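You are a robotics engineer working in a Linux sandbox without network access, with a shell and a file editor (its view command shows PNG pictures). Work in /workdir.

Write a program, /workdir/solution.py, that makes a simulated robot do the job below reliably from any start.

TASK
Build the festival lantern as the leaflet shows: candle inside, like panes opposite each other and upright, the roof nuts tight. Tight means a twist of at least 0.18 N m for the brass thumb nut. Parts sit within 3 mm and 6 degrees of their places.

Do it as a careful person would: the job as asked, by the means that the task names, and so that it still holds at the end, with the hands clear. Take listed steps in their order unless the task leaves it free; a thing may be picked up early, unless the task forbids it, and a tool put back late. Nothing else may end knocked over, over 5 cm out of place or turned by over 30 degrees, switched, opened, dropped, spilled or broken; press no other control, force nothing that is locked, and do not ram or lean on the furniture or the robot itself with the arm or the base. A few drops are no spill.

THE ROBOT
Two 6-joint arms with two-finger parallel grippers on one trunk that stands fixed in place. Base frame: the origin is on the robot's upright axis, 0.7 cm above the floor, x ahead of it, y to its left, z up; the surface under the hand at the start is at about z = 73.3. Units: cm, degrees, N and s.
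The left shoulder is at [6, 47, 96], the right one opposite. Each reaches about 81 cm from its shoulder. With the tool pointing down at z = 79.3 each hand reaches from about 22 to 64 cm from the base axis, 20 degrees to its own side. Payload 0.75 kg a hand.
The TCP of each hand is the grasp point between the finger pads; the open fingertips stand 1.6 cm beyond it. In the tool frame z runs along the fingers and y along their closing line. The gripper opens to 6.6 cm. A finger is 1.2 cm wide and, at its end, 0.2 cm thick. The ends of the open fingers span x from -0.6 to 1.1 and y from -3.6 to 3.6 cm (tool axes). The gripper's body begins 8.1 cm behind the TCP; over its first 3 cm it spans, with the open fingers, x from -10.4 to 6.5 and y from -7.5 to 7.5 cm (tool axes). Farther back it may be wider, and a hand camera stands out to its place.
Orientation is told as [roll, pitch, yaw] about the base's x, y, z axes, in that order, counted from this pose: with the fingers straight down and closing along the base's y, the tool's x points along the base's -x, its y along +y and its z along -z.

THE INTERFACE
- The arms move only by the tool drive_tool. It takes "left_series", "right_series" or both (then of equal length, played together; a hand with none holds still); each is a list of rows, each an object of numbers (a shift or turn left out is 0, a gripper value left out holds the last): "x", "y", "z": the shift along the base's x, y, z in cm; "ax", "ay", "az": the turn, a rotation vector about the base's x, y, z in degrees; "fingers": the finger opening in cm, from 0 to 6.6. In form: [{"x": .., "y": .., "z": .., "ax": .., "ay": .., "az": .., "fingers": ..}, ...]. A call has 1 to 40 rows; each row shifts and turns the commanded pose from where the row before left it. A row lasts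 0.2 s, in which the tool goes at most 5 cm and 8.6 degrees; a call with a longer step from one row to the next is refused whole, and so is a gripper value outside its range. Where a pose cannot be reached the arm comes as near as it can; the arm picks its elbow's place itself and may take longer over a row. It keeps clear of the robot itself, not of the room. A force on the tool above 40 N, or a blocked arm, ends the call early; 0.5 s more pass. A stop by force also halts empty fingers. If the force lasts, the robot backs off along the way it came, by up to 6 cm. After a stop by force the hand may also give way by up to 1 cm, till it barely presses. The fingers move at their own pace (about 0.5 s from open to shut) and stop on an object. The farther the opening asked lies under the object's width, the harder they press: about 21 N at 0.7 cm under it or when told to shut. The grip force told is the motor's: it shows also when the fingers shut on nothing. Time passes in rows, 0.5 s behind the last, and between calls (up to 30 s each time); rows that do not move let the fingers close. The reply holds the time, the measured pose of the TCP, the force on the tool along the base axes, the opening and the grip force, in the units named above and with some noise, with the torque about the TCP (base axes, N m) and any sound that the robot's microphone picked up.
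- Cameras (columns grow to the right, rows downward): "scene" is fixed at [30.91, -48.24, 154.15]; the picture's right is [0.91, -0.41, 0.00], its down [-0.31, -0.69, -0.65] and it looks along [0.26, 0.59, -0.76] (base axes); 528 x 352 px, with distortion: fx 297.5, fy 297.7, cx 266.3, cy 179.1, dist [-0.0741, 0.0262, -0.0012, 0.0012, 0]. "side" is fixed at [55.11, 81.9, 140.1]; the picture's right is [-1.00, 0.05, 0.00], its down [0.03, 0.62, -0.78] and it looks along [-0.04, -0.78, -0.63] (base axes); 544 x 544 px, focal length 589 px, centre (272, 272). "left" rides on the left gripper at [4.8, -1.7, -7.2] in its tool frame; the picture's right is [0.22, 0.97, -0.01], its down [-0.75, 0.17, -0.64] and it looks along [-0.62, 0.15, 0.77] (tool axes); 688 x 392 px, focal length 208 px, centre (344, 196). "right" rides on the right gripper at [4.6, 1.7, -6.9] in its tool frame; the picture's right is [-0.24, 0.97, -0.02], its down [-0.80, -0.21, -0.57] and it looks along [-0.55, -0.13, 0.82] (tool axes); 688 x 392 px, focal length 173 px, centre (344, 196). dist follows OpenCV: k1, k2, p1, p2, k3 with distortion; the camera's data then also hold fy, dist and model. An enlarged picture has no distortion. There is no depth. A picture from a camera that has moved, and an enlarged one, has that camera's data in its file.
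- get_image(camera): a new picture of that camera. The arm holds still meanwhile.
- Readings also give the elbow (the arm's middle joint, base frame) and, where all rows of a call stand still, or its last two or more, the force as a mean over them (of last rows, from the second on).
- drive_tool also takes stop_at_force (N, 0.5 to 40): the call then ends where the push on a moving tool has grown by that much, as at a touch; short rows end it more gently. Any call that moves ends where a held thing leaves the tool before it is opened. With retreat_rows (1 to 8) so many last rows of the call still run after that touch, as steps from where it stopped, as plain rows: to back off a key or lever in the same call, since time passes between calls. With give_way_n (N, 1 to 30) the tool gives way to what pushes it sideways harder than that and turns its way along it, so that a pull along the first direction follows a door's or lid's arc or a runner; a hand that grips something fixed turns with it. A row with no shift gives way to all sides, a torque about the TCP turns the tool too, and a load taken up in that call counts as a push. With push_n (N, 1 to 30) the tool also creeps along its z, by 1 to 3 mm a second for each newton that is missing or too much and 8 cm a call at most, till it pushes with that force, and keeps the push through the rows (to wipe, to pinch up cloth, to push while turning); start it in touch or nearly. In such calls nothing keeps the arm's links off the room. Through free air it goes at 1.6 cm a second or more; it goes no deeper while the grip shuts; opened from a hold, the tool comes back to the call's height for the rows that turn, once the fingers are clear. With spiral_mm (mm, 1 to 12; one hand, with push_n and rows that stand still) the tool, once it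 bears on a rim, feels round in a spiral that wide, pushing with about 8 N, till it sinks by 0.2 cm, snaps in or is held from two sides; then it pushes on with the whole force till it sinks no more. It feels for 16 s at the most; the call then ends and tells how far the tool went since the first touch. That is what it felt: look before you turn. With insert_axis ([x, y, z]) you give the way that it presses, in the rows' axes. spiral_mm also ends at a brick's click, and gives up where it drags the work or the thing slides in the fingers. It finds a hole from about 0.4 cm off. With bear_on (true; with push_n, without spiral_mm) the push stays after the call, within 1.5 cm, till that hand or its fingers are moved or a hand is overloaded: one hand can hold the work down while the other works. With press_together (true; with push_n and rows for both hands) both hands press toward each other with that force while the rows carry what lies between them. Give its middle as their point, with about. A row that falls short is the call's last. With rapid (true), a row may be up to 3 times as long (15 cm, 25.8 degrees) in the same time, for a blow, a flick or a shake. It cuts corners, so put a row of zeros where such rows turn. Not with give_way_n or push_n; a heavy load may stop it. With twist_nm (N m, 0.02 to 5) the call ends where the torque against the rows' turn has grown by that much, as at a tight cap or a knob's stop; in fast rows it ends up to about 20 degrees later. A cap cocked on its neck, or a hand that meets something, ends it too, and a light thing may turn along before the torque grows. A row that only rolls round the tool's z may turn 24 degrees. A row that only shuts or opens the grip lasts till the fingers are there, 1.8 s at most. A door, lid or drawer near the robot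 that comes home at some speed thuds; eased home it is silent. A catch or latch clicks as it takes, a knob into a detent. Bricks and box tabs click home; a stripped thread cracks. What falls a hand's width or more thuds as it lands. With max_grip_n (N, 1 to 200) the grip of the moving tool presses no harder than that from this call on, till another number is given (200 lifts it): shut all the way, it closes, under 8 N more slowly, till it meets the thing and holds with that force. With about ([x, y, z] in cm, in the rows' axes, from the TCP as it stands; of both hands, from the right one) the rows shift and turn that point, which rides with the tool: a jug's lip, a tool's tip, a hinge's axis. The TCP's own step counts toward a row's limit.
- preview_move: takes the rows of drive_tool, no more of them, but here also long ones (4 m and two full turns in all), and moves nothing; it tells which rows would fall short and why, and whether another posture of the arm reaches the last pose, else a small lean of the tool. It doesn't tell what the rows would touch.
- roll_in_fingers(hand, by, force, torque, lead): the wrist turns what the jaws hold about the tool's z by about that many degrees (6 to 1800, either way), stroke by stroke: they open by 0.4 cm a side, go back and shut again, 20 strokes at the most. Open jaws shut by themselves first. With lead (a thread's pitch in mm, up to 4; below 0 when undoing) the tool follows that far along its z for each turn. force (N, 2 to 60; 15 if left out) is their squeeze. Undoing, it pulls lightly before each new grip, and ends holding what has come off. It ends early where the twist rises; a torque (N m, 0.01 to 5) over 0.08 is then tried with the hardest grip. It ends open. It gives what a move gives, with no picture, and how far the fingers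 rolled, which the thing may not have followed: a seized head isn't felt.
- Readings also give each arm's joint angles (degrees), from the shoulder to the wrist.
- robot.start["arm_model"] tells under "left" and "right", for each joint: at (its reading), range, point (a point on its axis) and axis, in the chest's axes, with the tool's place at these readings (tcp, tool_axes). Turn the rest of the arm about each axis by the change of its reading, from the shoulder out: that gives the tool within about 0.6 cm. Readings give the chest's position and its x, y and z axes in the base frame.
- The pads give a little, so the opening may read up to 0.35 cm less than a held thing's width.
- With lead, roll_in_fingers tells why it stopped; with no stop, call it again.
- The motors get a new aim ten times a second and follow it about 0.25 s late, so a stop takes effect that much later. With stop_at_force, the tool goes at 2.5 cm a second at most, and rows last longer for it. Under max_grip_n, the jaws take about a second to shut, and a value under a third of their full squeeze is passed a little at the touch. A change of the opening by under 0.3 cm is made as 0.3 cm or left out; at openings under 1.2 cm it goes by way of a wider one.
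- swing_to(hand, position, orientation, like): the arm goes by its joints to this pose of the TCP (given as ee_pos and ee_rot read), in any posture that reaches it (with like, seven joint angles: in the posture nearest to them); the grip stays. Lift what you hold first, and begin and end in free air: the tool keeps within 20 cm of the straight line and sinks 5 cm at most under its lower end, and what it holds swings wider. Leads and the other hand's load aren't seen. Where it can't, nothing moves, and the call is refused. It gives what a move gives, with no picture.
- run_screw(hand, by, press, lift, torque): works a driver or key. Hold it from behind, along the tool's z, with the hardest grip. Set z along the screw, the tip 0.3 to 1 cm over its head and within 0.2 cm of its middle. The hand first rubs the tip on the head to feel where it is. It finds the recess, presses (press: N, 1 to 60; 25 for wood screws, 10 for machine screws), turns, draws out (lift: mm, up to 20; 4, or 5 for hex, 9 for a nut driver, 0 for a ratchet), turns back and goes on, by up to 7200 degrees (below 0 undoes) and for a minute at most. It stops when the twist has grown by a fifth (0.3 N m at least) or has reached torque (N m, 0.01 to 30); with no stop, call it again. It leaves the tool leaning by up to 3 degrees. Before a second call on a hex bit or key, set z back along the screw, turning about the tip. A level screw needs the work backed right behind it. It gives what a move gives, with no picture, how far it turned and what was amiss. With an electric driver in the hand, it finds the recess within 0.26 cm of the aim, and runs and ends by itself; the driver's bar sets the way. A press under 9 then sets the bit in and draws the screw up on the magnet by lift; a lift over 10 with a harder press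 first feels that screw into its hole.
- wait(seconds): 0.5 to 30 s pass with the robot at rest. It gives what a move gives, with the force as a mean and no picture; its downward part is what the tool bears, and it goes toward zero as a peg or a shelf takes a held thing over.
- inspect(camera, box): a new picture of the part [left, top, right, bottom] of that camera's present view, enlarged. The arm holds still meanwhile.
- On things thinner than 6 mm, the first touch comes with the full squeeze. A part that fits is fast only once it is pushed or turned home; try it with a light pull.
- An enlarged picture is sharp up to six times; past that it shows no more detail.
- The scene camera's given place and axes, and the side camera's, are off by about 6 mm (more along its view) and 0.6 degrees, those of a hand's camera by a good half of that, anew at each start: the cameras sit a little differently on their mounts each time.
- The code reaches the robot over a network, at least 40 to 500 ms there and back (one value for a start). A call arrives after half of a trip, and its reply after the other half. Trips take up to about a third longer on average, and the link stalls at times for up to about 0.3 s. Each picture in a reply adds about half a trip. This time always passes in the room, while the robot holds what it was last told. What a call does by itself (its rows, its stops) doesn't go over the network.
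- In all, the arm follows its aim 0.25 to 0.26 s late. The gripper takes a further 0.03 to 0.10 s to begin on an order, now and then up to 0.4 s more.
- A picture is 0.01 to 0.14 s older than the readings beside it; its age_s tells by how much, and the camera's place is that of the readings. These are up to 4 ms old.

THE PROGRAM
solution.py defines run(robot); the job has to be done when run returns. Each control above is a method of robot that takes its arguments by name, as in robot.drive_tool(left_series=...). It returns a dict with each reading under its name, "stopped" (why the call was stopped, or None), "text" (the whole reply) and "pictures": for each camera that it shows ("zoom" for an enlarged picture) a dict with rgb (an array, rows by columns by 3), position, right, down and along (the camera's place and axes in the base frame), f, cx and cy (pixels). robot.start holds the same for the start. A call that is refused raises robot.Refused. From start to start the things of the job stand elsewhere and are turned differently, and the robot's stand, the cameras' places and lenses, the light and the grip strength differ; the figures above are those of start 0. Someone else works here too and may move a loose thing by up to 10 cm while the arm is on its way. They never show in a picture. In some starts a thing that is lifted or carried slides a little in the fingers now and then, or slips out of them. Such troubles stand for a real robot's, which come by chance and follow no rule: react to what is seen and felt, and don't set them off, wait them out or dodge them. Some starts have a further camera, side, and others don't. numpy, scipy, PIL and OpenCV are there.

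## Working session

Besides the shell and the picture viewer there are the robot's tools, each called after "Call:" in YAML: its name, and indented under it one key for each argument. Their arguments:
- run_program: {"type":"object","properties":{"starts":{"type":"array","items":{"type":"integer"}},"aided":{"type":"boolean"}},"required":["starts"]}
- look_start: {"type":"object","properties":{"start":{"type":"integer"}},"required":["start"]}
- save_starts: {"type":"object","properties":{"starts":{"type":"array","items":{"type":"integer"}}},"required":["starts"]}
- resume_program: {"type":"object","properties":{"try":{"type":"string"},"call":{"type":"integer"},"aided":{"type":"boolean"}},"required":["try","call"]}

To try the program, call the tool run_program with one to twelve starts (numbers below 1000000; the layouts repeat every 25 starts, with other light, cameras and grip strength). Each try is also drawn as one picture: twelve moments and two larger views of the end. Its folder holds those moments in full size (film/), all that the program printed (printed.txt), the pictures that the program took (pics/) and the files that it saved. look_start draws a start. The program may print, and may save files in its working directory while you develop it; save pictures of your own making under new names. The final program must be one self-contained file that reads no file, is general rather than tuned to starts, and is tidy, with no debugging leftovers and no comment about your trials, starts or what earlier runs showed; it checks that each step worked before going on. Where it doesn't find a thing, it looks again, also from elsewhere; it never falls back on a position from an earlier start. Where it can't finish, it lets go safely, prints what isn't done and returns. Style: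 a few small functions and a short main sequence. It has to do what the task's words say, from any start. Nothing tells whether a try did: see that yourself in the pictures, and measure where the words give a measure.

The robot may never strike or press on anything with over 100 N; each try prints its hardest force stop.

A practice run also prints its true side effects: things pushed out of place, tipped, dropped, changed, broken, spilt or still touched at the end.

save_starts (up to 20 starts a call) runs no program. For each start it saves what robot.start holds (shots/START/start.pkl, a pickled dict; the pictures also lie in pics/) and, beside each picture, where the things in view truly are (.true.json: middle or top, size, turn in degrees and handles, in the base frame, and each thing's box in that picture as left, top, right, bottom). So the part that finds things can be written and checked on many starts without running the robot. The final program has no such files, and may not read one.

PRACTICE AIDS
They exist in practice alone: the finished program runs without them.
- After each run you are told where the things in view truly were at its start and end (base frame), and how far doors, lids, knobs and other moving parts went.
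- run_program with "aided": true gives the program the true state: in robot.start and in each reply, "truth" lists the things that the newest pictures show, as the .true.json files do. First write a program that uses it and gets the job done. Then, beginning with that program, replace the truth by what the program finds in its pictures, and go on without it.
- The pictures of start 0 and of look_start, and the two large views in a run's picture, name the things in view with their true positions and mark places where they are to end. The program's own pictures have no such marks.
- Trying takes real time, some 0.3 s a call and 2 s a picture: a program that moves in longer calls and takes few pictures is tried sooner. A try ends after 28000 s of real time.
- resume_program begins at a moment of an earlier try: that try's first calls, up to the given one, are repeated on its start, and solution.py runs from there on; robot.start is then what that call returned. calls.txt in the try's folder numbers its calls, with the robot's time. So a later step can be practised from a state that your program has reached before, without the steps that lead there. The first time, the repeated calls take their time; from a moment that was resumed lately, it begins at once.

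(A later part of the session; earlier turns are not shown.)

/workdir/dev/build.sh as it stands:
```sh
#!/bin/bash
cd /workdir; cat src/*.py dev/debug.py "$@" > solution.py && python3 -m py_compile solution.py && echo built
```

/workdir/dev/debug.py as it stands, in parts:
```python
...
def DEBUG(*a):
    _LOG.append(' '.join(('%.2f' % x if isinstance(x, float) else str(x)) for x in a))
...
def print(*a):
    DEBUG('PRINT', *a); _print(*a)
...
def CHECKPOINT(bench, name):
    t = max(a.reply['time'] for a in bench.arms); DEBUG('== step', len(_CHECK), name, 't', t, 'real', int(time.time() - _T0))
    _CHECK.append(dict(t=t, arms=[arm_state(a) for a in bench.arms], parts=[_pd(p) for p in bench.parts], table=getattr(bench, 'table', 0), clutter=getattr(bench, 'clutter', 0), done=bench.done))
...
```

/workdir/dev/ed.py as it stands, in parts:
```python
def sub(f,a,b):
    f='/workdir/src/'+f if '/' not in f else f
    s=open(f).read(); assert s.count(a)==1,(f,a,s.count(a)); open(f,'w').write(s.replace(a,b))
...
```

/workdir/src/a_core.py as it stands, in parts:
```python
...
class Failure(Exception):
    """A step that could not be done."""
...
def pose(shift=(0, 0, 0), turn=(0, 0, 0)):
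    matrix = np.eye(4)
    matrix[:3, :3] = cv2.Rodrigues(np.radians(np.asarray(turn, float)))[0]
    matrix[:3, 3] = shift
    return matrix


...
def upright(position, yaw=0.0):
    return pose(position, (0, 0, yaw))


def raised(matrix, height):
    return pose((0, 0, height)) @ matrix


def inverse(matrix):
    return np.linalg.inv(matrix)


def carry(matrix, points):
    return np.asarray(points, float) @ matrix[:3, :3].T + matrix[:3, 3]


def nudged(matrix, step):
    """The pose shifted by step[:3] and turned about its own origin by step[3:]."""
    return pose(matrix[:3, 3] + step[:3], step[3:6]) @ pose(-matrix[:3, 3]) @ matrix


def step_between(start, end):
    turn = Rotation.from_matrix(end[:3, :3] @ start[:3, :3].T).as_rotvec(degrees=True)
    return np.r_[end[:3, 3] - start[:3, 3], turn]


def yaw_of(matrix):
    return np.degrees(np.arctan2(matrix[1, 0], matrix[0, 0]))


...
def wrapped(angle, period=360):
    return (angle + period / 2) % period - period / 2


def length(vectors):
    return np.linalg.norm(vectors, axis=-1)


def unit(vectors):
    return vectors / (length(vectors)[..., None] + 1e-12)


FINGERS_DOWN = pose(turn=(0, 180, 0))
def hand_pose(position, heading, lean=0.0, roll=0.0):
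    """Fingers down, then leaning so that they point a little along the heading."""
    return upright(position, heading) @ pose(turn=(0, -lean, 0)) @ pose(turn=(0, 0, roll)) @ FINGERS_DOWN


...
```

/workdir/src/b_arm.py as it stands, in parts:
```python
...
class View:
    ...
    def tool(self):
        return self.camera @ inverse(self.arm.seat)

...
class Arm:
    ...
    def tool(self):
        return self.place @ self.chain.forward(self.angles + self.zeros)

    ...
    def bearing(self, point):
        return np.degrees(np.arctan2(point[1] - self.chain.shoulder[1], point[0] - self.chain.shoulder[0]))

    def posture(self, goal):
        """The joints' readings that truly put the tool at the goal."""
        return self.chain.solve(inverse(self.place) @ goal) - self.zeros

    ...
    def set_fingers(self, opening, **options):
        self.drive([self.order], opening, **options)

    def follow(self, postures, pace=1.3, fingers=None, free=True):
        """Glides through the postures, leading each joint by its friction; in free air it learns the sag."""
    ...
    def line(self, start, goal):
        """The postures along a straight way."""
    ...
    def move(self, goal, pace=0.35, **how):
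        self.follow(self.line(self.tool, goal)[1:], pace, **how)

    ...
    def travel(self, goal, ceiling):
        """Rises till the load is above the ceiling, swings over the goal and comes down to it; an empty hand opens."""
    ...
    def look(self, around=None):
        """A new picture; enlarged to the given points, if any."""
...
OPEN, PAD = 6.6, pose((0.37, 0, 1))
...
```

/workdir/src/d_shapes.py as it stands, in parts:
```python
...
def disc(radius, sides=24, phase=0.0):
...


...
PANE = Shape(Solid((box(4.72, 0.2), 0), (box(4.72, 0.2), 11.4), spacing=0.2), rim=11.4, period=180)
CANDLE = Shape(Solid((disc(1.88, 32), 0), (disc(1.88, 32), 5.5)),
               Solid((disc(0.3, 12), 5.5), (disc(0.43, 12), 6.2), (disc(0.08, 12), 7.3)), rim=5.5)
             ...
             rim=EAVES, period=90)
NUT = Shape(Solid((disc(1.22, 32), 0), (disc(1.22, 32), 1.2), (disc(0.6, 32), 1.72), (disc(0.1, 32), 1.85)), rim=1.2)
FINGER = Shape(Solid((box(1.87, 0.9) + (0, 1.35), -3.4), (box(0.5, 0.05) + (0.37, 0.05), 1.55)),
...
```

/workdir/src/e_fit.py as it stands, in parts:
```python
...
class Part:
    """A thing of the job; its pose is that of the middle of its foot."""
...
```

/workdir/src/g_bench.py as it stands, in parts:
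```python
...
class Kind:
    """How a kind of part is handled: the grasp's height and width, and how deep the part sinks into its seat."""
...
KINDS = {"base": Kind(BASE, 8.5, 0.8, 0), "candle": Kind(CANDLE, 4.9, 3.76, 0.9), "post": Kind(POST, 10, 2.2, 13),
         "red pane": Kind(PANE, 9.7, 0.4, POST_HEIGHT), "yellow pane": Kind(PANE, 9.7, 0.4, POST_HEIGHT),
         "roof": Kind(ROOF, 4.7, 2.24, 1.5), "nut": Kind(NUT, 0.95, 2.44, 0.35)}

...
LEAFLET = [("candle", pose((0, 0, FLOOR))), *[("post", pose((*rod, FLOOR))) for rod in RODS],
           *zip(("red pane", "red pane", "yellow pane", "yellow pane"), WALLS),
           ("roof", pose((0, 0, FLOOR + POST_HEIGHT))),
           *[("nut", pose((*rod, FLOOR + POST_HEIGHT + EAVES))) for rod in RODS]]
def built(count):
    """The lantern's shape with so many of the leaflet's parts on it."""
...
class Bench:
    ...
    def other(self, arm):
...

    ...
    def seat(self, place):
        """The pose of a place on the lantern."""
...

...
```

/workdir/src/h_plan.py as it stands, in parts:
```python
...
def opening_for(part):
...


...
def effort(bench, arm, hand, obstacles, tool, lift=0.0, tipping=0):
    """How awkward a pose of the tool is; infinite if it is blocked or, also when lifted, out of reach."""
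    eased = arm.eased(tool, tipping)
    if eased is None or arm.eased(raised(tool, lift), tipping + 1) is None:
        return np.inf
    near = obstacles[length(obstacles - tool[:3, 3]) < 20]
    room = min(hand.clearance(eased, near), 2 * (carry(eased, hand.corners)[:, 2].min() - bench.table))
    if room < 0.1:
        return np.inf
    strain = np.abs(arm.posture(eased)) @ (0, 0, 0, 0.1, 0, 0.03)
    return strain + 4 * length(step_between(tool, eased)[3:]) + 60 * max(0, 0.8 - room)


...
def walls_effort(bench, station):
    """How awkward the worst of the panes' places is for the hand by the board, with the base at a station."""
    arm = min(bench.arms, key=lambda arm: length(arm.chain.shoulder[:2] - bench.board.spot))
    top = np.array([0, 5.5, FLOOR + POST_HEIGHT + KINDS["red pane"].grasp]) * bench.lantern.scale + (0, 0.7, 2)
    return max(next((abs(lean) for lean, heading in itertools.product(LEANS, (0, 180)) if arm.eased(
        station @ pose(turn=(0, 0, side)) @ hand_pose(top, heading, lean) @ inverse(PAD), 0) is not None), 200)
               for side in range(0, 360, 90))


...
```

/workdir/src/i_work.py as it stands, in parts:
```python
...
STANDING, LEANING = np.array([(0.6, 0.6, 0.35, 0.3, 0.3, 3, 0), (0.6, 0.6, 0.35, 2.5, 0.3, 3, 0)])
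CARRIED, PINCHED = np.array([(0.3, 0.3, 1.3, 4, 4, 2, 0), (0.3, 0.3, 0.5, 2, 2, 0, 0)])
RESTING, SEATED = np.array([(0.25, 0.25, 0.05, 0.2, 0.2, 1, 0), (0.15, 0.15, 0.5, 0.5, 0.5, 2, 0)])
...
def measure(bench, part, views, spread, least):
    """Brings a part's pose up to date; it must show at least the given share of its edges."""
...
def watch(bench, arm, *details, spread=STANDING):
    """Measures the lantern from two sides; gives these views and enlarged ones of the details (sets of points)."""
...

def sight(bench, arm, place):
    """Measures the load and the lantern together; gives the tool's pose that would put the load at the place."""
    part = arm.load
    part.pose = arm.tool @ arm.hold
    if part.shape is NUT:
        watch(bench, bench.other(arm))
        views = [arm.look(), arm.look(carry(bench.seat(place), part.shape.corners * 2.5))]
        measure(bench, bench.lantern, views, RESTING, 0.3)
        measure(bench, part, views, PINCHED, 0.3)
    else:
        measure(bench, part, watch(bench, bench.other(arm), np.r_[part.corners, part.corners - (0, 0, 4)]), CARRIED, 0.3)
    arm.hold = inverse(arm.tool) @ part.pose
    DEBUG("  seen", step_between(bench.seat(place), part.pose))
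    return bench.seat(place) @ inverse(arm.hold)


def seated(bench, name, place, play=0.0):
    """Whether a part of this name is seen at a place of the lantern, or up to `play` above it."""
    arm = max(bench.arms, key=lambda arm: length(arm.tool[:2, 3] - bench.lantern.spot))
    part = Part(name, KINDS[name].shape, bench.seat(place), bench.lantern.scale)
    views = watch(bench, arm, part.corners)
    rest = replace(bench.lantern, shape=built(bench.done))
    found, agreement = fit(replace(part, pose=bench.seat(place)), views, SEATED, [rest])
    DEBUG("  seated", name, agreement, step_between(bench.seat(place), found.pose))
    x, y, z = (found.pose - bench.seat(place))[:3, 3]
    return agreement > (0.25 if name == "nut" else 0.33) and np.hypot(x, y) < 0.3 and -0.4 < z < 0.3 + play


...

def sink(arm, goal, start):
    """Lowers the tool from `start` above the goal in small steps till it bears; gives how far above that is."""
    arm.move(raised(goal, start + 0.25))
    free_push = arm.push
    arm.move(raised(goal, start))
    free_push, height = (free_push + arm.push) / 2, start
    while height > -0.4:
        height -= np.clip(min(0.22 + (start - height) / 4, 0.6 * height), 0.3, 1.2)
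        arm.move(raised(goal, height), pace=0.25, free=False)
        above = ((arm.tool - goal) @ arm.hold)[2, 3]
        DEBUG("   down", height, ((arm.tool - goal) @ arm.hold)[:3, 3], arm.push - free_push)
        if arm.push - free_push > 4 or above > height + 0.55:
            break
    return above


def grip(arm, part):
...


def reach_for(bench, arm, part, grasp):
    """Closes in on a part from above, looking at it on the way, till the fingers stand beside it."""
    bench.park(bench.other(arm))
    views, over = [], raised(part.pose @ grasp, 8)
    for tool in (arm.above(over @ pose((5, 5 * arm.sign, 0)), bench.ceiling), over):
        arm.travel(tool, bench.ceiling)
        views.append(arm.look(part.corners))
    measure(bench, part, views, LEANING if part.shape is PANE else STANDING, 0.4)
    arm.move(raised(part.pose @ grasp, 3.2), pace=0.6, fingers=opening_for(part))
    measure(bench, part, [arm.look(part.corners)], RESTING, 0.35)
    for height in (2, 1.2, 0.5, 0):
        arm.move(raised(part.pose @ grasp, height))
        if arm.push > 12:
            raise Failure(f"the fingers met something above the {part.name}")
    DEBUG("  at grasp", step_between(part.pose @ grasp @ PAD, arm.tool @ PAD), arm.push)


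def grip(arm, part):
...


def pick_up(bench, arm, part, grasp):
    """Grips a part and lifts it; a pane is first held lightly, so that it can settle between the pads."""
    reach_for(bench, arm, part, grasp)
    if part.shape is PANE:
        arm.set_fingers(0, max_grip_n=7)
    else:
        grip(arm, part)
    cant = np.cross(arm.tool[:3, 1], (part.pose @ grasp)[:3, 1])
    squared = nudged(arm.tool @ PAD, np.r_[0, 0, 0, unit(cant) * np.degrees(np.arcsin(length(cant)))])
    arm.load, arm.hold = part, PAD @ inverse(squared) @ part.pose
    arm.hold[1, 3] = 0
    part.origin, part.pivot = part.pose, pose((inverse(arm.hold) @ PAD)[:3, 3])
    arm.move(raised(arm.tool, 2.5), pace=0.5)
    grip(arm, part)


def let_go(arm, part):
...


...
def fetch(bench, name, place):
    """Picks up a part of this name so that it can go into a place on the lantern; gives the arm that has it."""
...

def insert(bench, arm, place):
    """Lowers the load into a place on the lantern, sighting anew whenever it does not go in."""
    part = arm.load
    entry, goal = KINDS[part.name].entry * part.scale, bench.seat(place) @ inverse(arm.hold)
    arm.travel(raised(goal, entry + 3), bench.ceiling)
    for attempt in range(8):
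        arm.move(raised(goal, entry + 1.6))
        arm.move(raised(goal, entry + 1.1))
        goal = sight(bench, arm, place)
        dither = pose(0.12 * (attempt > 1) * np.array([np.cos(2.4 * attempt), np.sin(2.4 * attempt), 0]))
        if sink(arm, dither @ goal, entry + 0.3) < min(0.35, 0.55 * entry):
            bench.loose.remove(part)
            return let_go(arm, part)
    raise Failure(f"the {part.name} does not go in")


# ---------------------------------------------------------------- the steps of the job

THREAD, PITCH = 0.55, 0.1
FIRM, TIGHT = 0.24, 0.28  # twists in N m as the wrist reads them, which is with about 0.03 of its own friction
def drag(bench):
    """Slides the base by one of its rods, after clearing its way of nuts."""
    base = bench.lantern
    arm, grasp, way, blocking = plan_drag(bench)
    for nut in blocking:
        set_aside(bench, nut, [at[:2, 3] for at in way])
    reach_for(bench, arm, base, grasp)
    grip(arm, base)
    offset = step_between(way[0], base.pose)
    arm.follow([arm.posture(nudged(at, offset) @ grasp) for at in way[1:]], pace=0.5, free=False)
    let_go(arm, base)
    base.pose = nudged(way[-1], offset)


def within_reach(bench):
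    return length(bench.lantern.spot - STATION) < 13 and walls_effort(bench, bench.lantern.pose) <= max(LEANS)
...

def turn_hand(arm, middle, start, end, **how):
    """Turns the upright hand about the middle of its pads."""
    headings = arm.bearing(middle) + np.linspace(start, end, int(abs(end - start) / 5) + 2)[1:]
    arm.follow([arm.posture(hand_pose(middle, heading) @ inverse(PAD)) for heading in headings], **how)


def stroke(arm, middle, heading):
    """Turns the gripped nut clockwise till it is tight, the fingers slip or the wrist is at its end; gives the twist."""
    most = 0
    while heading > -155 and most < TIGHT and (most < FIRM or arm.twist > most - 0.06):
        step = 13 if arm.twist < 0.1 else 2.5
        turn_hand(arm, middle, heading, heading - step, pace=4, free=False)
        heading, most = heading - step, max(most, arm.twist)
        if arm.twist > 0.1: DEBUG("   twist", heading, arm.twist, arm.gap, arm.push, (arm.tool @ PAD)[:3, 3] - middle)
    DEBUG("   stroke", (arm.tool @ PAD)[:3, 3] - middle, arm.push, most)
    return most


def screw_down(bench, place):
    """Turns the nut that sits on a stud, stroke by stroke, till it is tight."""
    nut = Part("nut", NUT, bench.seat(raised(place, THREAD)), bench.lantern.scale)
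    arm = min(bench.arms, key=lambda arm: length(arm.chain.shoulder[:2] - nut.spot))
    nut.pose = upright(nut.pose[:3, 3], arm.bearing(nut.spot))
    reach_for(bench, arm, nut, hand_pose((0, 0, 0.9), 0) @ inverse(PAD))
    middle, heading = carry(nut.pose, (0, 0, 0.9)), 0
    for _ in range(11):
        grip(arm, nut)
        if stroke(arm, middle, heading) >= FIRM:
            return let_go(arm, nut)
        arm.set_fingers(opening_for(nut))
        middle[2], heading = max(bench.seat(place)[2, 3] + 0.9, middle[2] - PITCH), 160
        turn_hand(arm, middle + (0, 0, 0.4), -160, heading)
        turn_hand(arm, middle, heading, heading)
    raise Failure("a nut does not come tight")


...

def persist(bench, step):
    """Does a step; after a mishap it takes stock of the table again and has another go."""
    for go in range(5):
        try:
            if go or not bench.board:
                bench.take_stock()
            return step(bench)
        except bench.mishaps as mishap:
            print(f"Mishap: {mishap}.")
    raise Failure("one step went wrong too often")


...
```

```bash
cd /workdir && cat > /tmp/f.py <<'E'
import sys,glob,re,collections,numpy as np
np.set_printoptions(suppress=True,precision=2,linewidth=200)
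S=collections.defaultdict(list);E=collections.defaultdict(list);M=collections.defaultdict(list)
for f in sum((glob.glob(f'/workdir/runs/{r}_*/debug.txt') for r in ('037','038','039','040','041','042')),[]):
    k=9;seq=[]
    for l in open(f):
        w=l.split()
        if not w: continue
        if w[0]=='measure': name=w[1] if w[1] not in('red','yellow') else 'pane'
        if w[0]=='seen': k=0;seq=[]
        m=re.search(r'gap (\S+) (\d+)N F\[.*, (\S+)\]',l)
        if m:
            F=float(m[3])
            if k<2: S[name].append(F)
            k+=1
            if seq and int(m[2])<3:
                E[name].append(seq[-1]);M[name].append(max([s[1] for s in seq[:-1]]+[0]));seq=[]
        if w[0]=='down': seq.append((float(l[l.index('[')+1:l.index(']')].split()[2]),F))
for k in S:
    print(k,len(S[k]),'hover',np.percentile(S[k],[0,5,50,90,95,98,100]),'max on the way',np.percentile(M[k],[50,90,100]))
    e=np.array(E[k]);print('    end z',np.percentile(e[:,0],[0,10,50,80,90,100]),'F',np.percentile(e[:,1],[0,10,50,90,100]), np.sort(e[e[:,0]>.25,0])[:30] if k!='nut' else '')
E
python3 /tmp/f.py
```

```text
candle 22 hover [-2.2  -1.88  0.25  1.4   1.4   1.57  1.7 ] max on the way [1.95 3.67 4.3 ]
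    end z [-0.24 -0.04  0.08  0.12  0.13  0.17] F [ 5.2   5.25  7.5  10.95 12.4 ] []
post 148 hover [-3.   -1.22  1.    2.1   2.27  2.41  3.  ] max on the way [2.8  4.88 5.8 ]
    end z [-0.19  0.01  0.08  6.99  8.92 13.05] F [ 0.5   3.86  7.65 12.98 15.7 ] [ 0.35  0.37  0.65  1.41  3.77  4.49  4.78  4.88  4.93  5.02  5.43  6.48  6.51  6.58  6.62  6.69  7.43  7.68  7.94  8.    8.14  8.52  8.7   9.02  9.35  9.63  9.88  9.9  10.45 10.48]
pane 92 hover [-3.1  -1.39  0.6   1.69  1.95  3.16  9.7 ] max on the way [ 2.2   2.74 12.2 ]
    end z [-0.63 -0.04  0.03  0.15  2.98 12.21] F [ 0.5   2.24  6.8  12.26 15.3 ] [ 0.26  0.42  0.86  1.1   5.79 10.5  10.52 12.17 12.21]
roof 18 hover [-2.9  -2.81 -1.2   0.47  1.14  1.3   1.4 ] max on the way [1.5  2.32 2.4 ]
    end z [-0.1  -0.06 -0.02  0.01  0.02  0.03] F [ 2.6   4.2   5.   10.84 12.2 ] []
nut 324 hover [-10.7   -2.48   0.     1.4    2.6    7.43  28.4 ] max on the way [1.  3.7 4.6]
    end z [-0.38  0.21  0.49  0.58  0.68  1.36] F [-5.7   2.38  6.7  11.61 23.3 ] 
```

```bash
cd /workdir && cp -r src /tmp/src_042 && cat dev/ed.py && python3 - <<'E'
exec(open('/workdir/dev/ed.py').read())
W='src/i_work.py'
sub('src/d_shapes.py','(disc(1.22, 32), 0), (disc(1.22, 32), 1.2)','(disc(1.25, 32), 0), (disc(1.25, 32), 1.2)')
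sub('src/g_bench.py','Kind(NUT, 0.95, 2.44, 0.35)','Kind(NUT, 0.95, 2.45, 0.35)')
sub('src/h_plan.py','''    strain = np.abs(arm.posture(eased)) @ (0, 0, 0, 0.1, 0, 0.03)
''','''    forearm, roll = np.abs(arm.posture(eased))[[3, 5]]
    strain = 0.1 * forearm + 0.03 * roll + 20 * max(0, roll - 158)
''')
s=open(W).read()
a=s.index('def sight(');b=s.index('def seated(')
s=s[:a]+'''def sight(bench, arm, place):
    """Measures the load and the lantern together; gives the tool's pose that would put the load at the place.

    A nut shows well only to the hand that holds it, so then both hands have an equal say in the lantern's pose.
    """
    part, lantern = arm.load, bench.lantern
    part.pose = arm.tool @ arm.hold
    if part.shape is NUT:
        watch(bench, bench.other(arm))
        views, watched = [arm.look(), arm.look(carry(bench.seat(place), part.shape.corners * 2.5))], lantern.pose
        measure(bench, lantern, views, RESTING, 0.3)
        lantern.pose = nudged(watched, step_between(watched, lantern.pose) / 2)
    else:
        views = watch(bench, bench.other(arm), np.r_[part.corners, part.corners - (0, 0, 4)])
    measure(bench, part, views, PINCHED if part.shape is NUT else CARRIED, 0.3 if part.shape is CANDLE else 0.42)
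    arm.hold = inverse(arm.tool) @ part.pose
    DEBUG("  seen", step_between(bench.seat(place), part.pose))
    return bench.seat(place) @ inverse(arm.hold)


'''+s[b:]
s=s.replace('agreement > (0.25 if name == "nut" else 0.33) and','agreement > 0.34 and')
a=s.index('def sink(');b=s.index('def reach_for(')
s=s[:a]+'''def sink(arm, goal, start):
    """Lowers the tool from over `start` above the goal in small steps till it bears; gives how far above that is."""
    height = start + 0.3
    while height > -0.7:
        arm.move(raised(goal, height), pace=0.25, free=height > start - 0.1)
        above = ((arm.tool - goal) @ arm.hold)[2, 3]
        DEBUG("   down", height, ((arm.tool - goal) @ arm.hold)[:3, 3], arm.push)
        if arm.push > 4.5 or height < min(above - 0.65, start - 0.1):
            break
        height -= np.clip(min(0.22 + (start - height) / 4, 0.6 * height), 0.3, 1.2)
    return above


'''+s[b:]
s=s.replace('LEANING if part.shape is PANE else STANDING, 0.4)','LEANING if part.shape is PANE else STANDING, 0.42)')
s=s.replace('[arm.look(part.corners)], RESTING, 0.35)','[arm.look(part.corners)], RESTING, 0.47)')
s=s.replace('''    arm.load, arm.hold = part, PAD @ inverse(squared) @ part.pose
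''','''    straight_up = arm.line(arm.tool, raised(arm.tool, 2.5))
    arm.load, arm.hold = part, PAD @ inverse(squared) @ part.pose
''').replace('''    arm.move(raised(arm.tool, 2.5), pace=0.5)
''','''    arm.follow(straight_up[1:], pace=0.5)
''')
a=s.index('def insert(');b=s.index('# ---------------------------------------------------------------- the steps')
s=s[:a]+'''def dithered(goal, count, radius):
    """The count-th of some poses that are spread evenly round the goal."""
    return pose((radius * np.cos(2.4 * count), radius * np.sin(2.4 * count), 0)) @ goal


def finds_stud(arm, goal):
    """Dabs the nut on the stud's end, first beside its hole and then ever wider round it, till it sinks lower."""
    end = sink(arm, goal @ pose((0, 0.5, 0)), 0.8)
    limit = np.clip(end - 0.13, 0.15, 0.36)
    DEBUG("  stud end", end)
    return any(sink(arm, dithered(goal, dab, 0.08 * dab ** 0.5), 0.8) < limit for dab in range(9))


def insert(bench, arm, place):
    """Lowers the load into a place on the lantern, sighting anew whenever it does not go in."""
    part = arm.load
    entry, goal = KINDS[part.name].entry * part.scale, bench.seat(place) @ inverse(arm.hold)
    arm.travel(raised(goal, entry + 3), bench.ceiling)
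    for attempt in range(8):
        arm.move(raised(goal, entry + 1.6))
        arm.move(raised(goal, entry + 1.1))
        goal = dithered(sight(bench, arm, place), attempt, 0.12 * (attempt > 1))
        if finds_stud(arm, goal) if part.shape is NUT else sink(arm, goal, entry + 0.3) < 0.35:
            bench.loose.remove(part)
            return let_go(arm, part)
    raise Failure(f"the {part.name} does not go in")


'''+s[b:]
s=s.replace('''    offset = step_between(way[0], base.pose)
    arm.follow([arm.posture(nudged(at, offset) @ grasp) for at in way[1:]], pace=0.5, free=False)
    let_go(arm, base)
    base.pose = nudged(way[-1], offset)
''','''    offset = step_between(way[0], base.pose)
    for at in way[1:]:
        base.pose = nudged(at, offset)
        arm.follow([arm.posture(base.pose @ grasp)], pace=0.5)
        DEBUG("   dragged", step_between(base.pose @ grasp, arm.tool), arm.gap)
    let_go(arm, base)
''')
a=s.index('def screw_down(');b=s.index('def persist(')
s=s[:a]+'''def screw_down(bench, place, free_strokes):
    """Turns the nut that sits on a stud, stroke by stroke, till two strokes in a row have found it tight."""
    nut = Part("nut", NUT, bench.seat(raised(place, THREAD)), bench.lantern.scale)
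    arm = min(bench.arms, key=lambda arm: length(arm.chain.shoulder[:2] - nut.spot))
    nut.pose = upright(nut.pose[:3, 3], arm.bearing(nut.spot))
    reach_for(bench, arm, nut, hand_pose((0, 0, 0.9), 0) @ inverse(PAD))
    middle, heading, twists = carry(nut.pose, (0, 0, 0.9)), 0, [0]
    for count in range(14):
        grip(arm, nut)
        if count < free_strokes:
            turn_hand(arm, middle, -160, pace=1.5, free=False)
        else:
            twists.append(stroke(arm, middle, heading))
        if min(twists[-2:]) >= FIRM:
            return let_go(arm, nut)
        arm.set_fingers(opening_for(nut))
        middle[2], heading = max(bench.seat(place)[2, 3] + 0.9, middle[2] - PITCH), 160
        turn_hand(arm, middle + (0, 0, 0.4), heading, pace=1.5)
        turn_hand(arm, middle, heading)
    raise Failure("a nut does not come tight")


def mount_next(bench):
    """Builds in the leaflet's next part and checks that it sits; goes on from where an earlier go ended."""
    name, place = LEAFLET[bench.done]
    CHECKPOINT(bench, name)
    play = THREAD if name == "nut" else 0
    arm = next((arm for arm in bench.arms if arm.load), None)
    if afresh := arm or name not in bench.missing or not seated(bench, name, place, play):
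        bench.lantern.shape = built(bench.done)
        insert(bench, arm or fetch(bench, name, raised(place, play)), raised(place, play))
    if name == "nut":
        screw_down(bench, place, 6 if afresh else 0)
    bench.lantern.shape = built(bench.done + 1)
    if not seated(bench, name, place):
        raise Failure(f"the {name} does not sit in its place")
    bench.done += 1


'''+s[b:]
a=s.index('def turn_hand(');b=s.index('def stroke(')
s=s[:a]+'''def turn_hand(arm, middle, end, **how):
    """Turns the upright hand about the middle of its pads, to a heading that counts from the arm's direction."""
    start = wrapped(yaw_of(arm.tool @ FINGERS_DOWN) - arm.bearing(middle))
    headings = arm.bearing(middle) + np.linspace(start, end, int(abs(end - start) / 5) + 2)[1:]
    arm.follow([arm.posture(hand_pose(middle, heading) @ inverse(PAD)) for heading in headings], **how)


'''+s[b:]
s=s.replace('turn_hand(arm, middle, heading, heading - step, pace=4, free=False)','turn_hand(arm, middle, heading - step, pace=4, free=False)')
open(W,'w').write(s)
E
grep -n "def grip" src/i_work.py; dev/build.sh
```

```text
def sub(f,a,b):
    f='/workdir/src/'+f if '/' not in f else f
    s=open(f).read(); assert s.count(a)==1,(f,a,s.count(a)); open(f,'w').write(s.replace(a,b))
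def between(f,a,b,new):
    f='/workdir/src/'+f;s=open(f).read();i=s.index(a);j=s.index(b,i) if b else len(s);open(f,'w').write(s[:i]+new+s[j:])
115:def grip(arm, part):
built
```

```bash
cd /workdir && python3 - <<'E'
exec(open('/workdir/dev/ed.py').read())
sub('i_work.py','''    offset = step_between(way[0], base.pose)
''','''    offset, free_sag = step_between(way[0], base.pose), arm.sag.copy()
''')
sub('i_work.py','''    let_go(arm, base)
''','''    arm.sag = free_sag
    let_go(arm, base)
''')
sub('i_work.py','"""Slides the base by one of its rods, after clearing its way of nuts."""','"""Clears the base\'s way of nuts and slides it by a rod, in short steps from which the arm learns the pull."""')
E
python3 dev/resume.py 042_start17 8 1
```

```text
built
try 042_start17 call 576
```

Call:
resume_program:
  try: "042_start17"
  call: 576

```text
start 17: the program ran to its end; ended at 1371 s after 16 calls; force stops 0; side effects: none; picture: runs/044_start17/film.png
truly, at the start (base frame, cm): lantern base middle [54.6, -0.3, 81.1], turned -101.0 degrees; grooved post middle [51.2, 33.8, 80.2], turned -10.0 degrees; grooved post middle [55.4, 36.3, 80.2], turned -40.0 degrees; grooved post middle [62.4, 33.6, 80.2], turned 97.0 degrees; grooved post middle [70.2, 35.1, 80.2], turned -120.0 degrees; red lantern pane middle [49.8, 22.4, 80.1], turned -98.0 degrees; yellow lantern pane middle [60.0, 20.5, 80.1], turned -85.0 degrees; red lantern pane middle [56.1, 21.5, 80.1], turned -98.0 degrees; yellow lantern pane middle [68.7, 19.8, 80.1], turned -98.0 degrees; battery candle middle [55.3, -39.1, 76.9], turned 66.0 degrees; lantern roof middle [62.6, -24.2, 76.2], turned -88.0 degrees; brass thumb nut middle [39.5, -7.9, 74.0], turned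 132.0 degrees; brass thumb nut middle [51.4, -20.7, 74.0], turned 108.0 degrees; brass thumb nut middle [44.8, -23.5, 74.0], turned 107.0 degrees; brass thumb nut middle [48.9, -40.9, 74.0], turned 43.0 degrees; small socket wheel middle [35.9, 67.0, 74.8], turned -130.0 degrees
truly, at the end (base frame, cm): lantern base middle [30.1, 5.7, 81.1], turned -73.0 degrees; grooved post middle [37.5, 1.9, 81.5], turned -73.0 degrees; grooved post middle [22.9, 9.6, 81.5], turned -73.0 degrees; grooved post middle [34.0, 13.0, 81.5], turned 19.0 degrees; grooved post middle [26.3, -1.6, 81.5], turned -163.0 degrees; red lantern pane middle [28.5, 11.3, 81.4], turned 17.0 degrees; yellow lantern pane middle [24.7, 3.9, 81.4], turned 107.0 degrees; red lantern pane middle [32.0, 0.1, 81.4], turned 17.0 degrees; yellow lantern pane middle [74.1, 18.6, 75.2], turned -101.0 degrees; battery candle middle [30.1, 5.7, 79.2], turned 110.0 degrees; lantern roof middle [62.6, -24.2, 76.2], turned -88.0 degrees; brass thumb nut middle [29.6, -25.6, 74.0], turned -19.0 degrees; brass thumb nut middle [51.4, -20.7, 74.0], turned 108.0 degrees; brass thumb nut middle [44.8, -23.5, 74.0], turned 107.0 degrees; brass thumb nut middle [48.9, -40.9, 74.0], turned 43.0 degrees; pine parts board middle [61.6, 25.6, 74.6], turned -96.0 degrees
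(b)
          ~~~~~~~~~~^^^
  File "solution.py", line 1267, in mount_next
    insert(bench, arm or fetch(bench, name, raised(place, play)), raised(place, play))
                         ~~~~~^^^^^^^^^^^^^^^^^^^^^^^^^^^^^^^^^^
  File "solution.py", line 1143, in fetch
    pick_up(bench, arm, part, grasp)
    ~~~~~~~^^^^^^^^^^^^^^^^^^^^^^^^^
  File "solution.py", line 1105, in pick_up
    arm.follow(straight_up[1:], pace=0.5)
    ~~~~~~~~~~^^^^^^^^^^^^^^^^^^^^^^^^^^^
  File "solution.py", line 290, in follow
    self.drive(aims[1:] + self.sag + self.friction * ways, fingers)
    ~~~~~~~~~~^^^^^^^^^^^^^^^^^^^^^^^^^^^^^^^^^^^^^^^^^^^^^^^^^^^^^
  File "solution.py", line 275, in drive
    raise Failure(f"the {self.side} arm was stopped: {why}")
<run_path>.Failure: the left arm was stopped: stopped in row 6 (left hand): the held thing left the tool; the commanded pose is now the measured one
```

```bash
cd /workdir; grep -v 'view\|fit' runs/044_start17/debug.txt | grep -A3 'at grasp' | cut -c1-200; ls runs/044_start17/film
```

```text
  at grasp [ -0.16  -0.03  -0.6  -11.03 -25.44  -0.17] 0.20
    . t1366.3 l n1 [68.33 20.56 84.52] lag[ 0.03 -0.41  0.47  0.23 -0.21  0.1 ] gap 1.16 4N F[6.2, -1.4, -0.3] T-0.03  
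    ! t1369.2 l n6 [68.43 20.6  86.9 ] lag[ 0.01 -1.24  0.49 -0.19 -0.22  0.09] gap 0.00 26N F[0.7, -0.2, 0.3] T0.00 STOPPED stopped in row 6 (left hand): the held thing left the tool; the commanded p
PRINT (b)
00_0s.png
01_40s.png
02_87s.png
03_145s.png
04_239s.png
05_342s.png
06_472s.png
07_655s.png
08_854s.png
09_1053s.png
10_1232s.png
11_1371s.png
```

View /workdir/runs/044_start17/film.png

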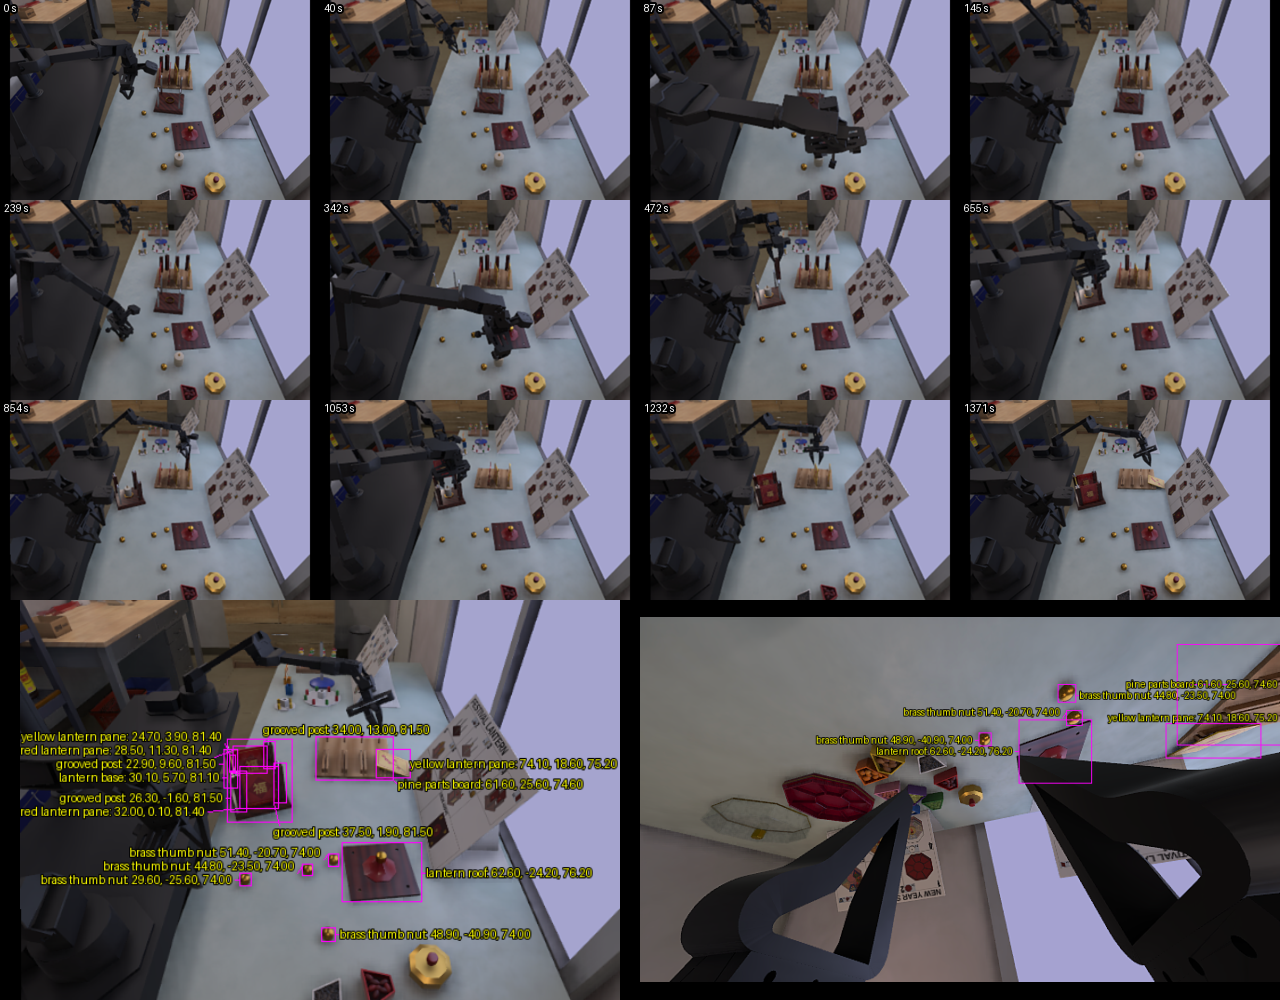

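```bash
cd /workdir && cat > exp/pane.py <<'E'

DEPTH,OUT=10.4,0.0
KINDS['yellow pane'].grasp=DEPTH
def pick_up(bench, arm, part, grasp):
    reach_for(bench, arm, part, grasp)
    T=arm.tool
    cant = np.cross(arm.tool[:3, 1], (part.pose @ grasp)[:3, 1])
    squared = nudged(arm.tool @ PAD, np.r_[0, 0, 0, unit(cant) * np.degrees(np.arcsin(length(cant)))])
    arm.set_fingers(0)
    out=pose(OUT*np.cross(cant,(0,0,1)));DEBUG(out[:3,3])
    for h in (0,.5,1,1.5,2,2.5): arm.move(out@raised(T,h),free=False)
    arm.load, arm.hold = part, PAD @ inverse(squared) @ part.pose
    arm.hold[1, 3] = 0
    part.origin, part.pivot = part.pose, pose((inverse(arm.hold) @ PAD)[:3, 3])
    grip(arm, part)
E
EXP=exp/pane.py python3 dev/resume.py 042_start17 8 1
```

```text
built
try 042_start17 call 576
```

Call:
resume_program:
  try: "042_start17"
  call: 576

```text
start 17: the program ran to its end; ended at 1336 s after 1 calls; force stops 0; side effects: none; picture: runs/045_start17/film.png
truly, at the start (base frame, cm): lantern base middle [54.6, -0.3, 81.1], turned -101.0 degrees; grooved post middle [51.2, 33.8, 80.2], turned -10.0 degrees; grooved post middle [55.4, 36.3, 80.2], turned -40.0 degrees; grooved post middle [62.4, 33.6, 80.2], turned 97.0 degrees; grooved post middle [70.2, 35.1, 80.2], turned -120.0 degrees; red lantern pane middle [49.8, 22.4, 80.1], turned -98.0 degrees; yellow lantern pane middle [60.0, 20.5, 80.1], turned -85.0 degrees; red lantern pane middle [56.1, 21.5, 80.1], turned -98.0 degrees; yellow lantern pane middle [68.7, 19.8, 80.1], turned -98.0 degrees; battery candle middle [55.3, -39.1, 76.9], turned 66.0 degrees; lantern roof middle [62.6, -24.2, 76.2], turned -88.0 degrees; brass thumb nut middle [39.5, -7.9, 74.0], turned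 132.0 degrees; brass thumb nut middle [51.4, -20.7, 74.0], turned 108.0 degrees; brass thumb nut middle [44.8, -23.5, 74.0], turned 107.0 degrees; brass thumb nut middle [48.9, -40.9, 74.0], turned 43.0 degrees; small socket wheel middle [35.9, 67.0, 74.8], turned -130.0 degrees
truly, at the end (base frame, cm): lantern base middle [30.1, 5.7, 81.1], turned -73.0 degrees; grooved post middle [37.5, 1.9, 81.5], turned -73.0 degrees; grooved post middle [22.9, 9.6, 81.5], turned -73.0 degrees; grooved post middle [34.0, 13.0, 81.5], turned 19.0 degrees; grooved post middle [26.3, -1.6, 81.5], turned -163.0 degrees; red lantern pane middle [28.5, 11.3, 81.4], turned 17.0 degrees; yellow lantern pane middle [24.7, 3.9, 81.4], turned 107.0 degrees; red lantern pane middle [32.0, 0.1, 81.4], turned 17.0 degrees; yellow lantern pane middle [68.8, 19.8, 80.1], turned -98.0 degrees; battery candle middle [30.1, 5.7, 79.2], turned 110.0 degrees; lantern roof middle [62.6, -24.2, 76.2], turned -88.0 degrees; brass thumb nut middle [29.6, -25.6, 74.0], turned -19.0 degrees; brass thumb nut middle [51.4, -20.7, 74.0], turned 108.0 degrees; brass thumb nut middle [44.8, -23.5, 74.0], turned 107.0 degrees; brass thumb nut middle [48.9, -40.9, 74.0], turned 43.0 degrees; white melon seed dish middle [47.9, -55.0, 74.8], turned -2.0 degrees
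 File "solution.py", line 1364, in _run
    else: mount_next(b)
          ~~~~~~~~~~^^^
  File "solution.py", line 1267, in mount_next
    insert(bench, arm or fetch(bench, name, raised(place, play)), raised(place, play))
                         ~~~~~^^^^^^^^^^^^^^^^^^^^^^^^^^^^^^^^^^
  File "solution.py", line 1143, in fetch
    pick_up(bench, arm, part, grasp)
    ~~~~~~~^^^^^^^^^^^^^^^^^^^^^^^^^
  File "solution.py", line 1370, in pick_up
    reach_for(bench, arm, part, grasp)
    ~~~~~~~~~^^^^^^^^^^^^^^^^^^^^^^^^^
  File "solution.py", line 1073, in reach_for
    arm.travel(tool, bench.ceiling)
    ~~~~~~~~~~^^^^^^^^^^^^^^^^^^^^^
  File "solution.py", line 314, in travel
    descent = self.line(over, goal)
  File "solution.py", line 300, in line
    raise Failure(f"the {self.side} hand cannot reach {goal[:3, 3].round()}")
<run_path>.Failure: the left hand cannot reach [74. 24. 94.]
```

```bash
cd /workdir; grep -v 'view\|fit' runs/045_start17/debug.txt | grep -A22 'at grasp' | cut -c1-200
```

```text
(no output)
```

```bash
cd /workdir && python3 - <<'E'
exec(open('/workdir/dev/ed.py').read())
sub('i_work.py','''    for tool in (arm.above(over @ pose((5, 5 * arm.sign, 0)), bench.ceiling), over):
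''','''    aside = min((over @ pose((5, y, 0)) for y in (5, -5)), key=lambda tool: abs(arm.distance(tool[:3, 3]) - 42))
    for tool in (arm.above(aside, bench.ceiling), over):
''')
sub('b_arm.py','''    def posture(self, goal):
''','''    def distance(self, point):
        return length(point[:2] - self.chain.shoulder[:2])

    def posture(self, goal):
''')
sub('i_work.py','length(arm.chain.shoulder[:2] - nut.spot)','arm.distance(nut.spot)')
sub('h_plan.py','length(arm.chain.shoulder[:2] - bench.board.spot)','arm.distance(bench.board.spot)')
E
EXP=exp/pane.py python3 dev/resume.py 042_start17 8 1
```

```text
built
try 042_start17 call 576
```

Call:
resume_program:
  try: "042_start17"
  call: 576

```text
start 17: the program ran to its end; ended at 1378 s after 22 calls; force stops 1, the hardest at 40 N; side effects: lantern pane3 is still touched; picture: runs/046_start17/film.png
truly, at the start (base frame, cm): lantern base middle [54.6, -0.3, 81.1], turned -101.0 degrees; grooved post middle [51.2, 33.8, 80.2], turned -10.0 degrees; grooved post middle [55.4, 36.3, 80.2], turned -40.0 degrees; grooved post middle [62.4, 33.6, 80.2], turned 97.0 degrees; grooved post middle [70.2, 35.1, 80.2], turned -120.0 degrees; red lantern pane middle [49.8, 22.4, 80.1], turned -98.0 degrees; yellow lantern pane middle [60.0, 20.5, 80.1], turned -85.0 degrees; red lantern pane middle [56.1, 21.5, 80.1], turned -98.0 degrees; yellow lantern pane middle [68.7, 19.8, 80.1], turned -98.0 degrees; battery candle middle [55.3, -39.1, 76.9], turned 66.0 degrees; lantern roof middle [62.6, -24.2, 76.2], turned -88.0 degrees; brass thumb nut middle [39.5, -7.9, 74.0], turned 132.0 degrees; brass thumb nut middle [51.4, -20.7, 74.0], turned 108.0 degrees; brass thumb nut middle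 [44.8, -23.5, 74.0], turned 107.0 degrees; brass thumb nut middle [48.9, -40.9, 74.0], turned 43.0 degrees; small socket wheel middle [35.9, 67.0, 74.8], turned -130.0 degrees
truly, at the end (base frame, cm): lantern base middle [30.1, 5.7, 81.1], turned -73.0 degrees; grooved post middle [37.5, 1.9, 81.5], turned -73.0 degrees; grooved post middle [22.9, 9.6, 81.5], turned -73.0 degrees; grooved post middle [34.0, 13.0, 81.5], turned 19.0 degrees; grooved post middle [26.3, -1.6, 81.5], turned -163.0 degrees; red lantern pane middle [28.5, 11.3, 81.4], turned 17.0 degrees; yellow lantern pane middle [24.7, 3.9, 81.4], turned 107.0 degrees; red lantern pane middle [32.0, 0.1, 81.4], turned 17.0 degrees; yellow lantern pane middle [68.7, 20.1, 83.3], turned -96.0 degrees; battery candle middle [30.1, 5.7, 79.2], turned 110.0 degrees; lantern roof middle [62.6, -24.2, 76.2], turned -88.0 degrees; brass thumb nut middle [29.6, -25.6, 74.0], turned -19.0 degrees; brass thumb nut middle [51.4, -20.7, 74.0], turned 108.0 degrees; brass thumb nut middle [44.8, -23.5, 74.0], turned 107.0 degrees; brass thumb nut middle [48.9, -40.9, 74.0], turned 43.0 degrees; pine parts board middle [61.2, 25.8, 76.5], turned -96.0 degrees
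File "solution.py", line 1168, in insert
    arm.travel(raised(goal, entry + 3), bench.ceiling)
    ~~~~~~~~~~^^^^^^^^^^^^^^^^^^^^^^^^^^^^^^^^^^^^^^^^
  File "solution.py", line 319, in travel
    self.move(top, pace=0.9)
    ~~~~~~~~~^^^^^^^^^^^^^^^
  File "solution.py", line 307, in move
    self.follow(self.line(self.tool, goal)[1:], pace, **how)
    ~~~~~~~~~~~^^^^^^^^^^^^^^^^^^^^^^^^^^^^^^^^^^^^^^^^^^^^^
  File "solution.py", line 293, in follow
    self.drive(aims[1:] + self.sag + self.friction * ways, fingers)
    ~~~~~~~~~~^^^^^^^^^^^^^^^^^^^^^^^^^^^^^^^^^^^^^^^^^^^^^^^^^^^^^
  File "solution.py", line 278, in drive
    raise Failure(f"the {self.side} arm was stopped: {why}")
<run_path>.Failure: the left arm was stopped: stopped in row 10 (left hand): the force on the tool passed its limit at 40 N (the readings are from after the stop); the commanded pose is now the measured one
```

```bash
cd /workdir; grep -v 'view\|fit' runs/046_start17/debug.txt | grep -B9 -A22 'at grasp' | cut -c1-200
```

```text
    . t1343.4 l n23 [64.1  25.5  94.12] lag[-0.05  0.83 -0.34 -0.07 -0.36 -0.04] gap 6.59 0N F[-5.6, 2.3, -1.2] T0.01  
    . t1346.5 l n7 [68.14 20.07 93.61] lag[-0.3   0.57  0.09  0.17 -0.79 -0.65] gap 6.59 0N F[-6.4, 3.3, 0.0] T-0.02  
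  measure yellow pane 0.62 [-0.    0.03 -0.12  0.35 -0.13  0.  ] [68.43 20.02 73.74]
    . t1350.2 l n8 [68.24 19.93 88.94] lag[-0.05  0.83 -0.44 -0.18  0.06 -0.11] gap 2.89 0N F[-6.5, 2.2, -0.7] T0.02  
  measure yellow pane 0.64 [-0.01  0.03 -0.01  0.07 -0.02  0.  ] [68.46 20.02 73.73]
    . t1353.3 l n6 [68.08 19.87 87.07] lag[ 0.11 -0.67 -0.77  0.08  0.55 -0.06] gap 2.89 0N F[11.6, -4.7, -1.5] T-0.02  
    . t1355.5 l n6 [68.32 19.96 87.62] lag[ 0.08 -0.03  0.28 -0.34 -0.32  0.08] gap 2.89 0N F[-5.3, 2.2, -1.9] T0.00  
    . t1357.7 l n6 [68.27 19.83 86.26] lag[ 0.12 -0.63  0.3  -0.12 -0.06  0.18] gap 2.89 0N F[0.3, -0.3, -1.4] T0.01  
    . t1359.9 l n6 [68.28 19.77 85.92] lag[ 0.11 -0.75  0.83  0.05 -0.47  0.03] gap 2.89 0N F[8.6, -3.8, -0.3] T0.01  
  at grasp [  0.01  -0.1    0.23 -12.01 -27.58  -0.07] -0.30
    . t1361.3 l n1 [68.24 19.65 86.  ] lag[ 0.1  -0.63  0.54  0.4  -0.25  0.03] gap 0.78 33N F[2.1, -1.5, 0.6] T-0.06  
[ 0. -0.  0.]
    . t1363.0 l n4 [68.27 19.64 85.98] lag[ 0.06  0.85 -0.67  0.34  0.49  0.01] gap 0.78 33N F[-0.2, 0.7, 4.8] T-0.15  
    . t1364.8 l n4 [68.23 19.71 86.03] lag[ 0.1   0.27 -0.44  0.19  0.27  0.38] gap 0.78 33N F[-8.1, 2.6, 0.0] T-0.02  
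    . t1366.9 l n5 [68.26 19.81 86.49] lag[ 0.07 -1.12 -0.28 -0.08  0.13  0.85] gap 0.73 33N F[11.7, -4.1, -0.3] T-0.01  
    . t1368.8 l n5 [68.14 19.82 86.76] lag[-0.02 -1.26 -0.3   0.13 -0.17  0.64] gap 0.70 33N F[-1.1, 0.4, -3.0] T-0.02  
    . t1370.8 l n5 [68.09 19.79 86.9 ] lag[-0.07 -1.98  0.59  0.33 -0.84  0.58] gap 0.70 33N F[-3.6, 0.3, -3.8] T0.10  
    . t1373.0 l n6 [67.96 19.81 87.06] lag[ 0.02 -1.33 -0.64  0.29  0.24  0.67] gap 0.68 33N F[12.0, -4.9, -1.2] T0.01  
    . t1374.2 l n1 [67.96 19.81 87.06] lag[ 0.05 -1.36 -0.56  0.17  0.18  0.72] gap 0.68 33N F[12.5, -5.4, -1.6] T0.01  
  grip yellow pane 0.68 0.42
    ! t1377.0 l n13 [66.69 20.25 89.17] lag[ 0.01 -9.8  -2.7   0.28  2.29  0.38] gap 0.46 33N F[1.2, -0.1, -1.2] T-0.05 STOPPED stopped in row 10 (left hand): the force on the tool passed its limit at
PRINT File "solution.py", line 1168, in insert
    arm.travel(raised(goal, entry + 3), bench.ceiling)
    ~~~~~~~~~~^^^^^^^^^^^^^^^^^^^^^^^^^^^^^^^^^^^^^^^^
  File "solution.py", line 319, in travel
    self.move(top, pace=0.9)
    ~~~~~~~~~^^^^^^^^^^^^^^^
  File "solution.py", line 307, in move
    self.follow(self.line(self.tool, goal)[1:], pace, **how)
    ~~~~~~~~~~~^^^^^^^^^^^^^^^^^^^^^^^^^^^^^^^^^^^^^^^^^^^^^
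  File "solution.py", line 293, in follow
    self.drive(aims[1:] + self.sag + self.friction * ways, fingers)
```

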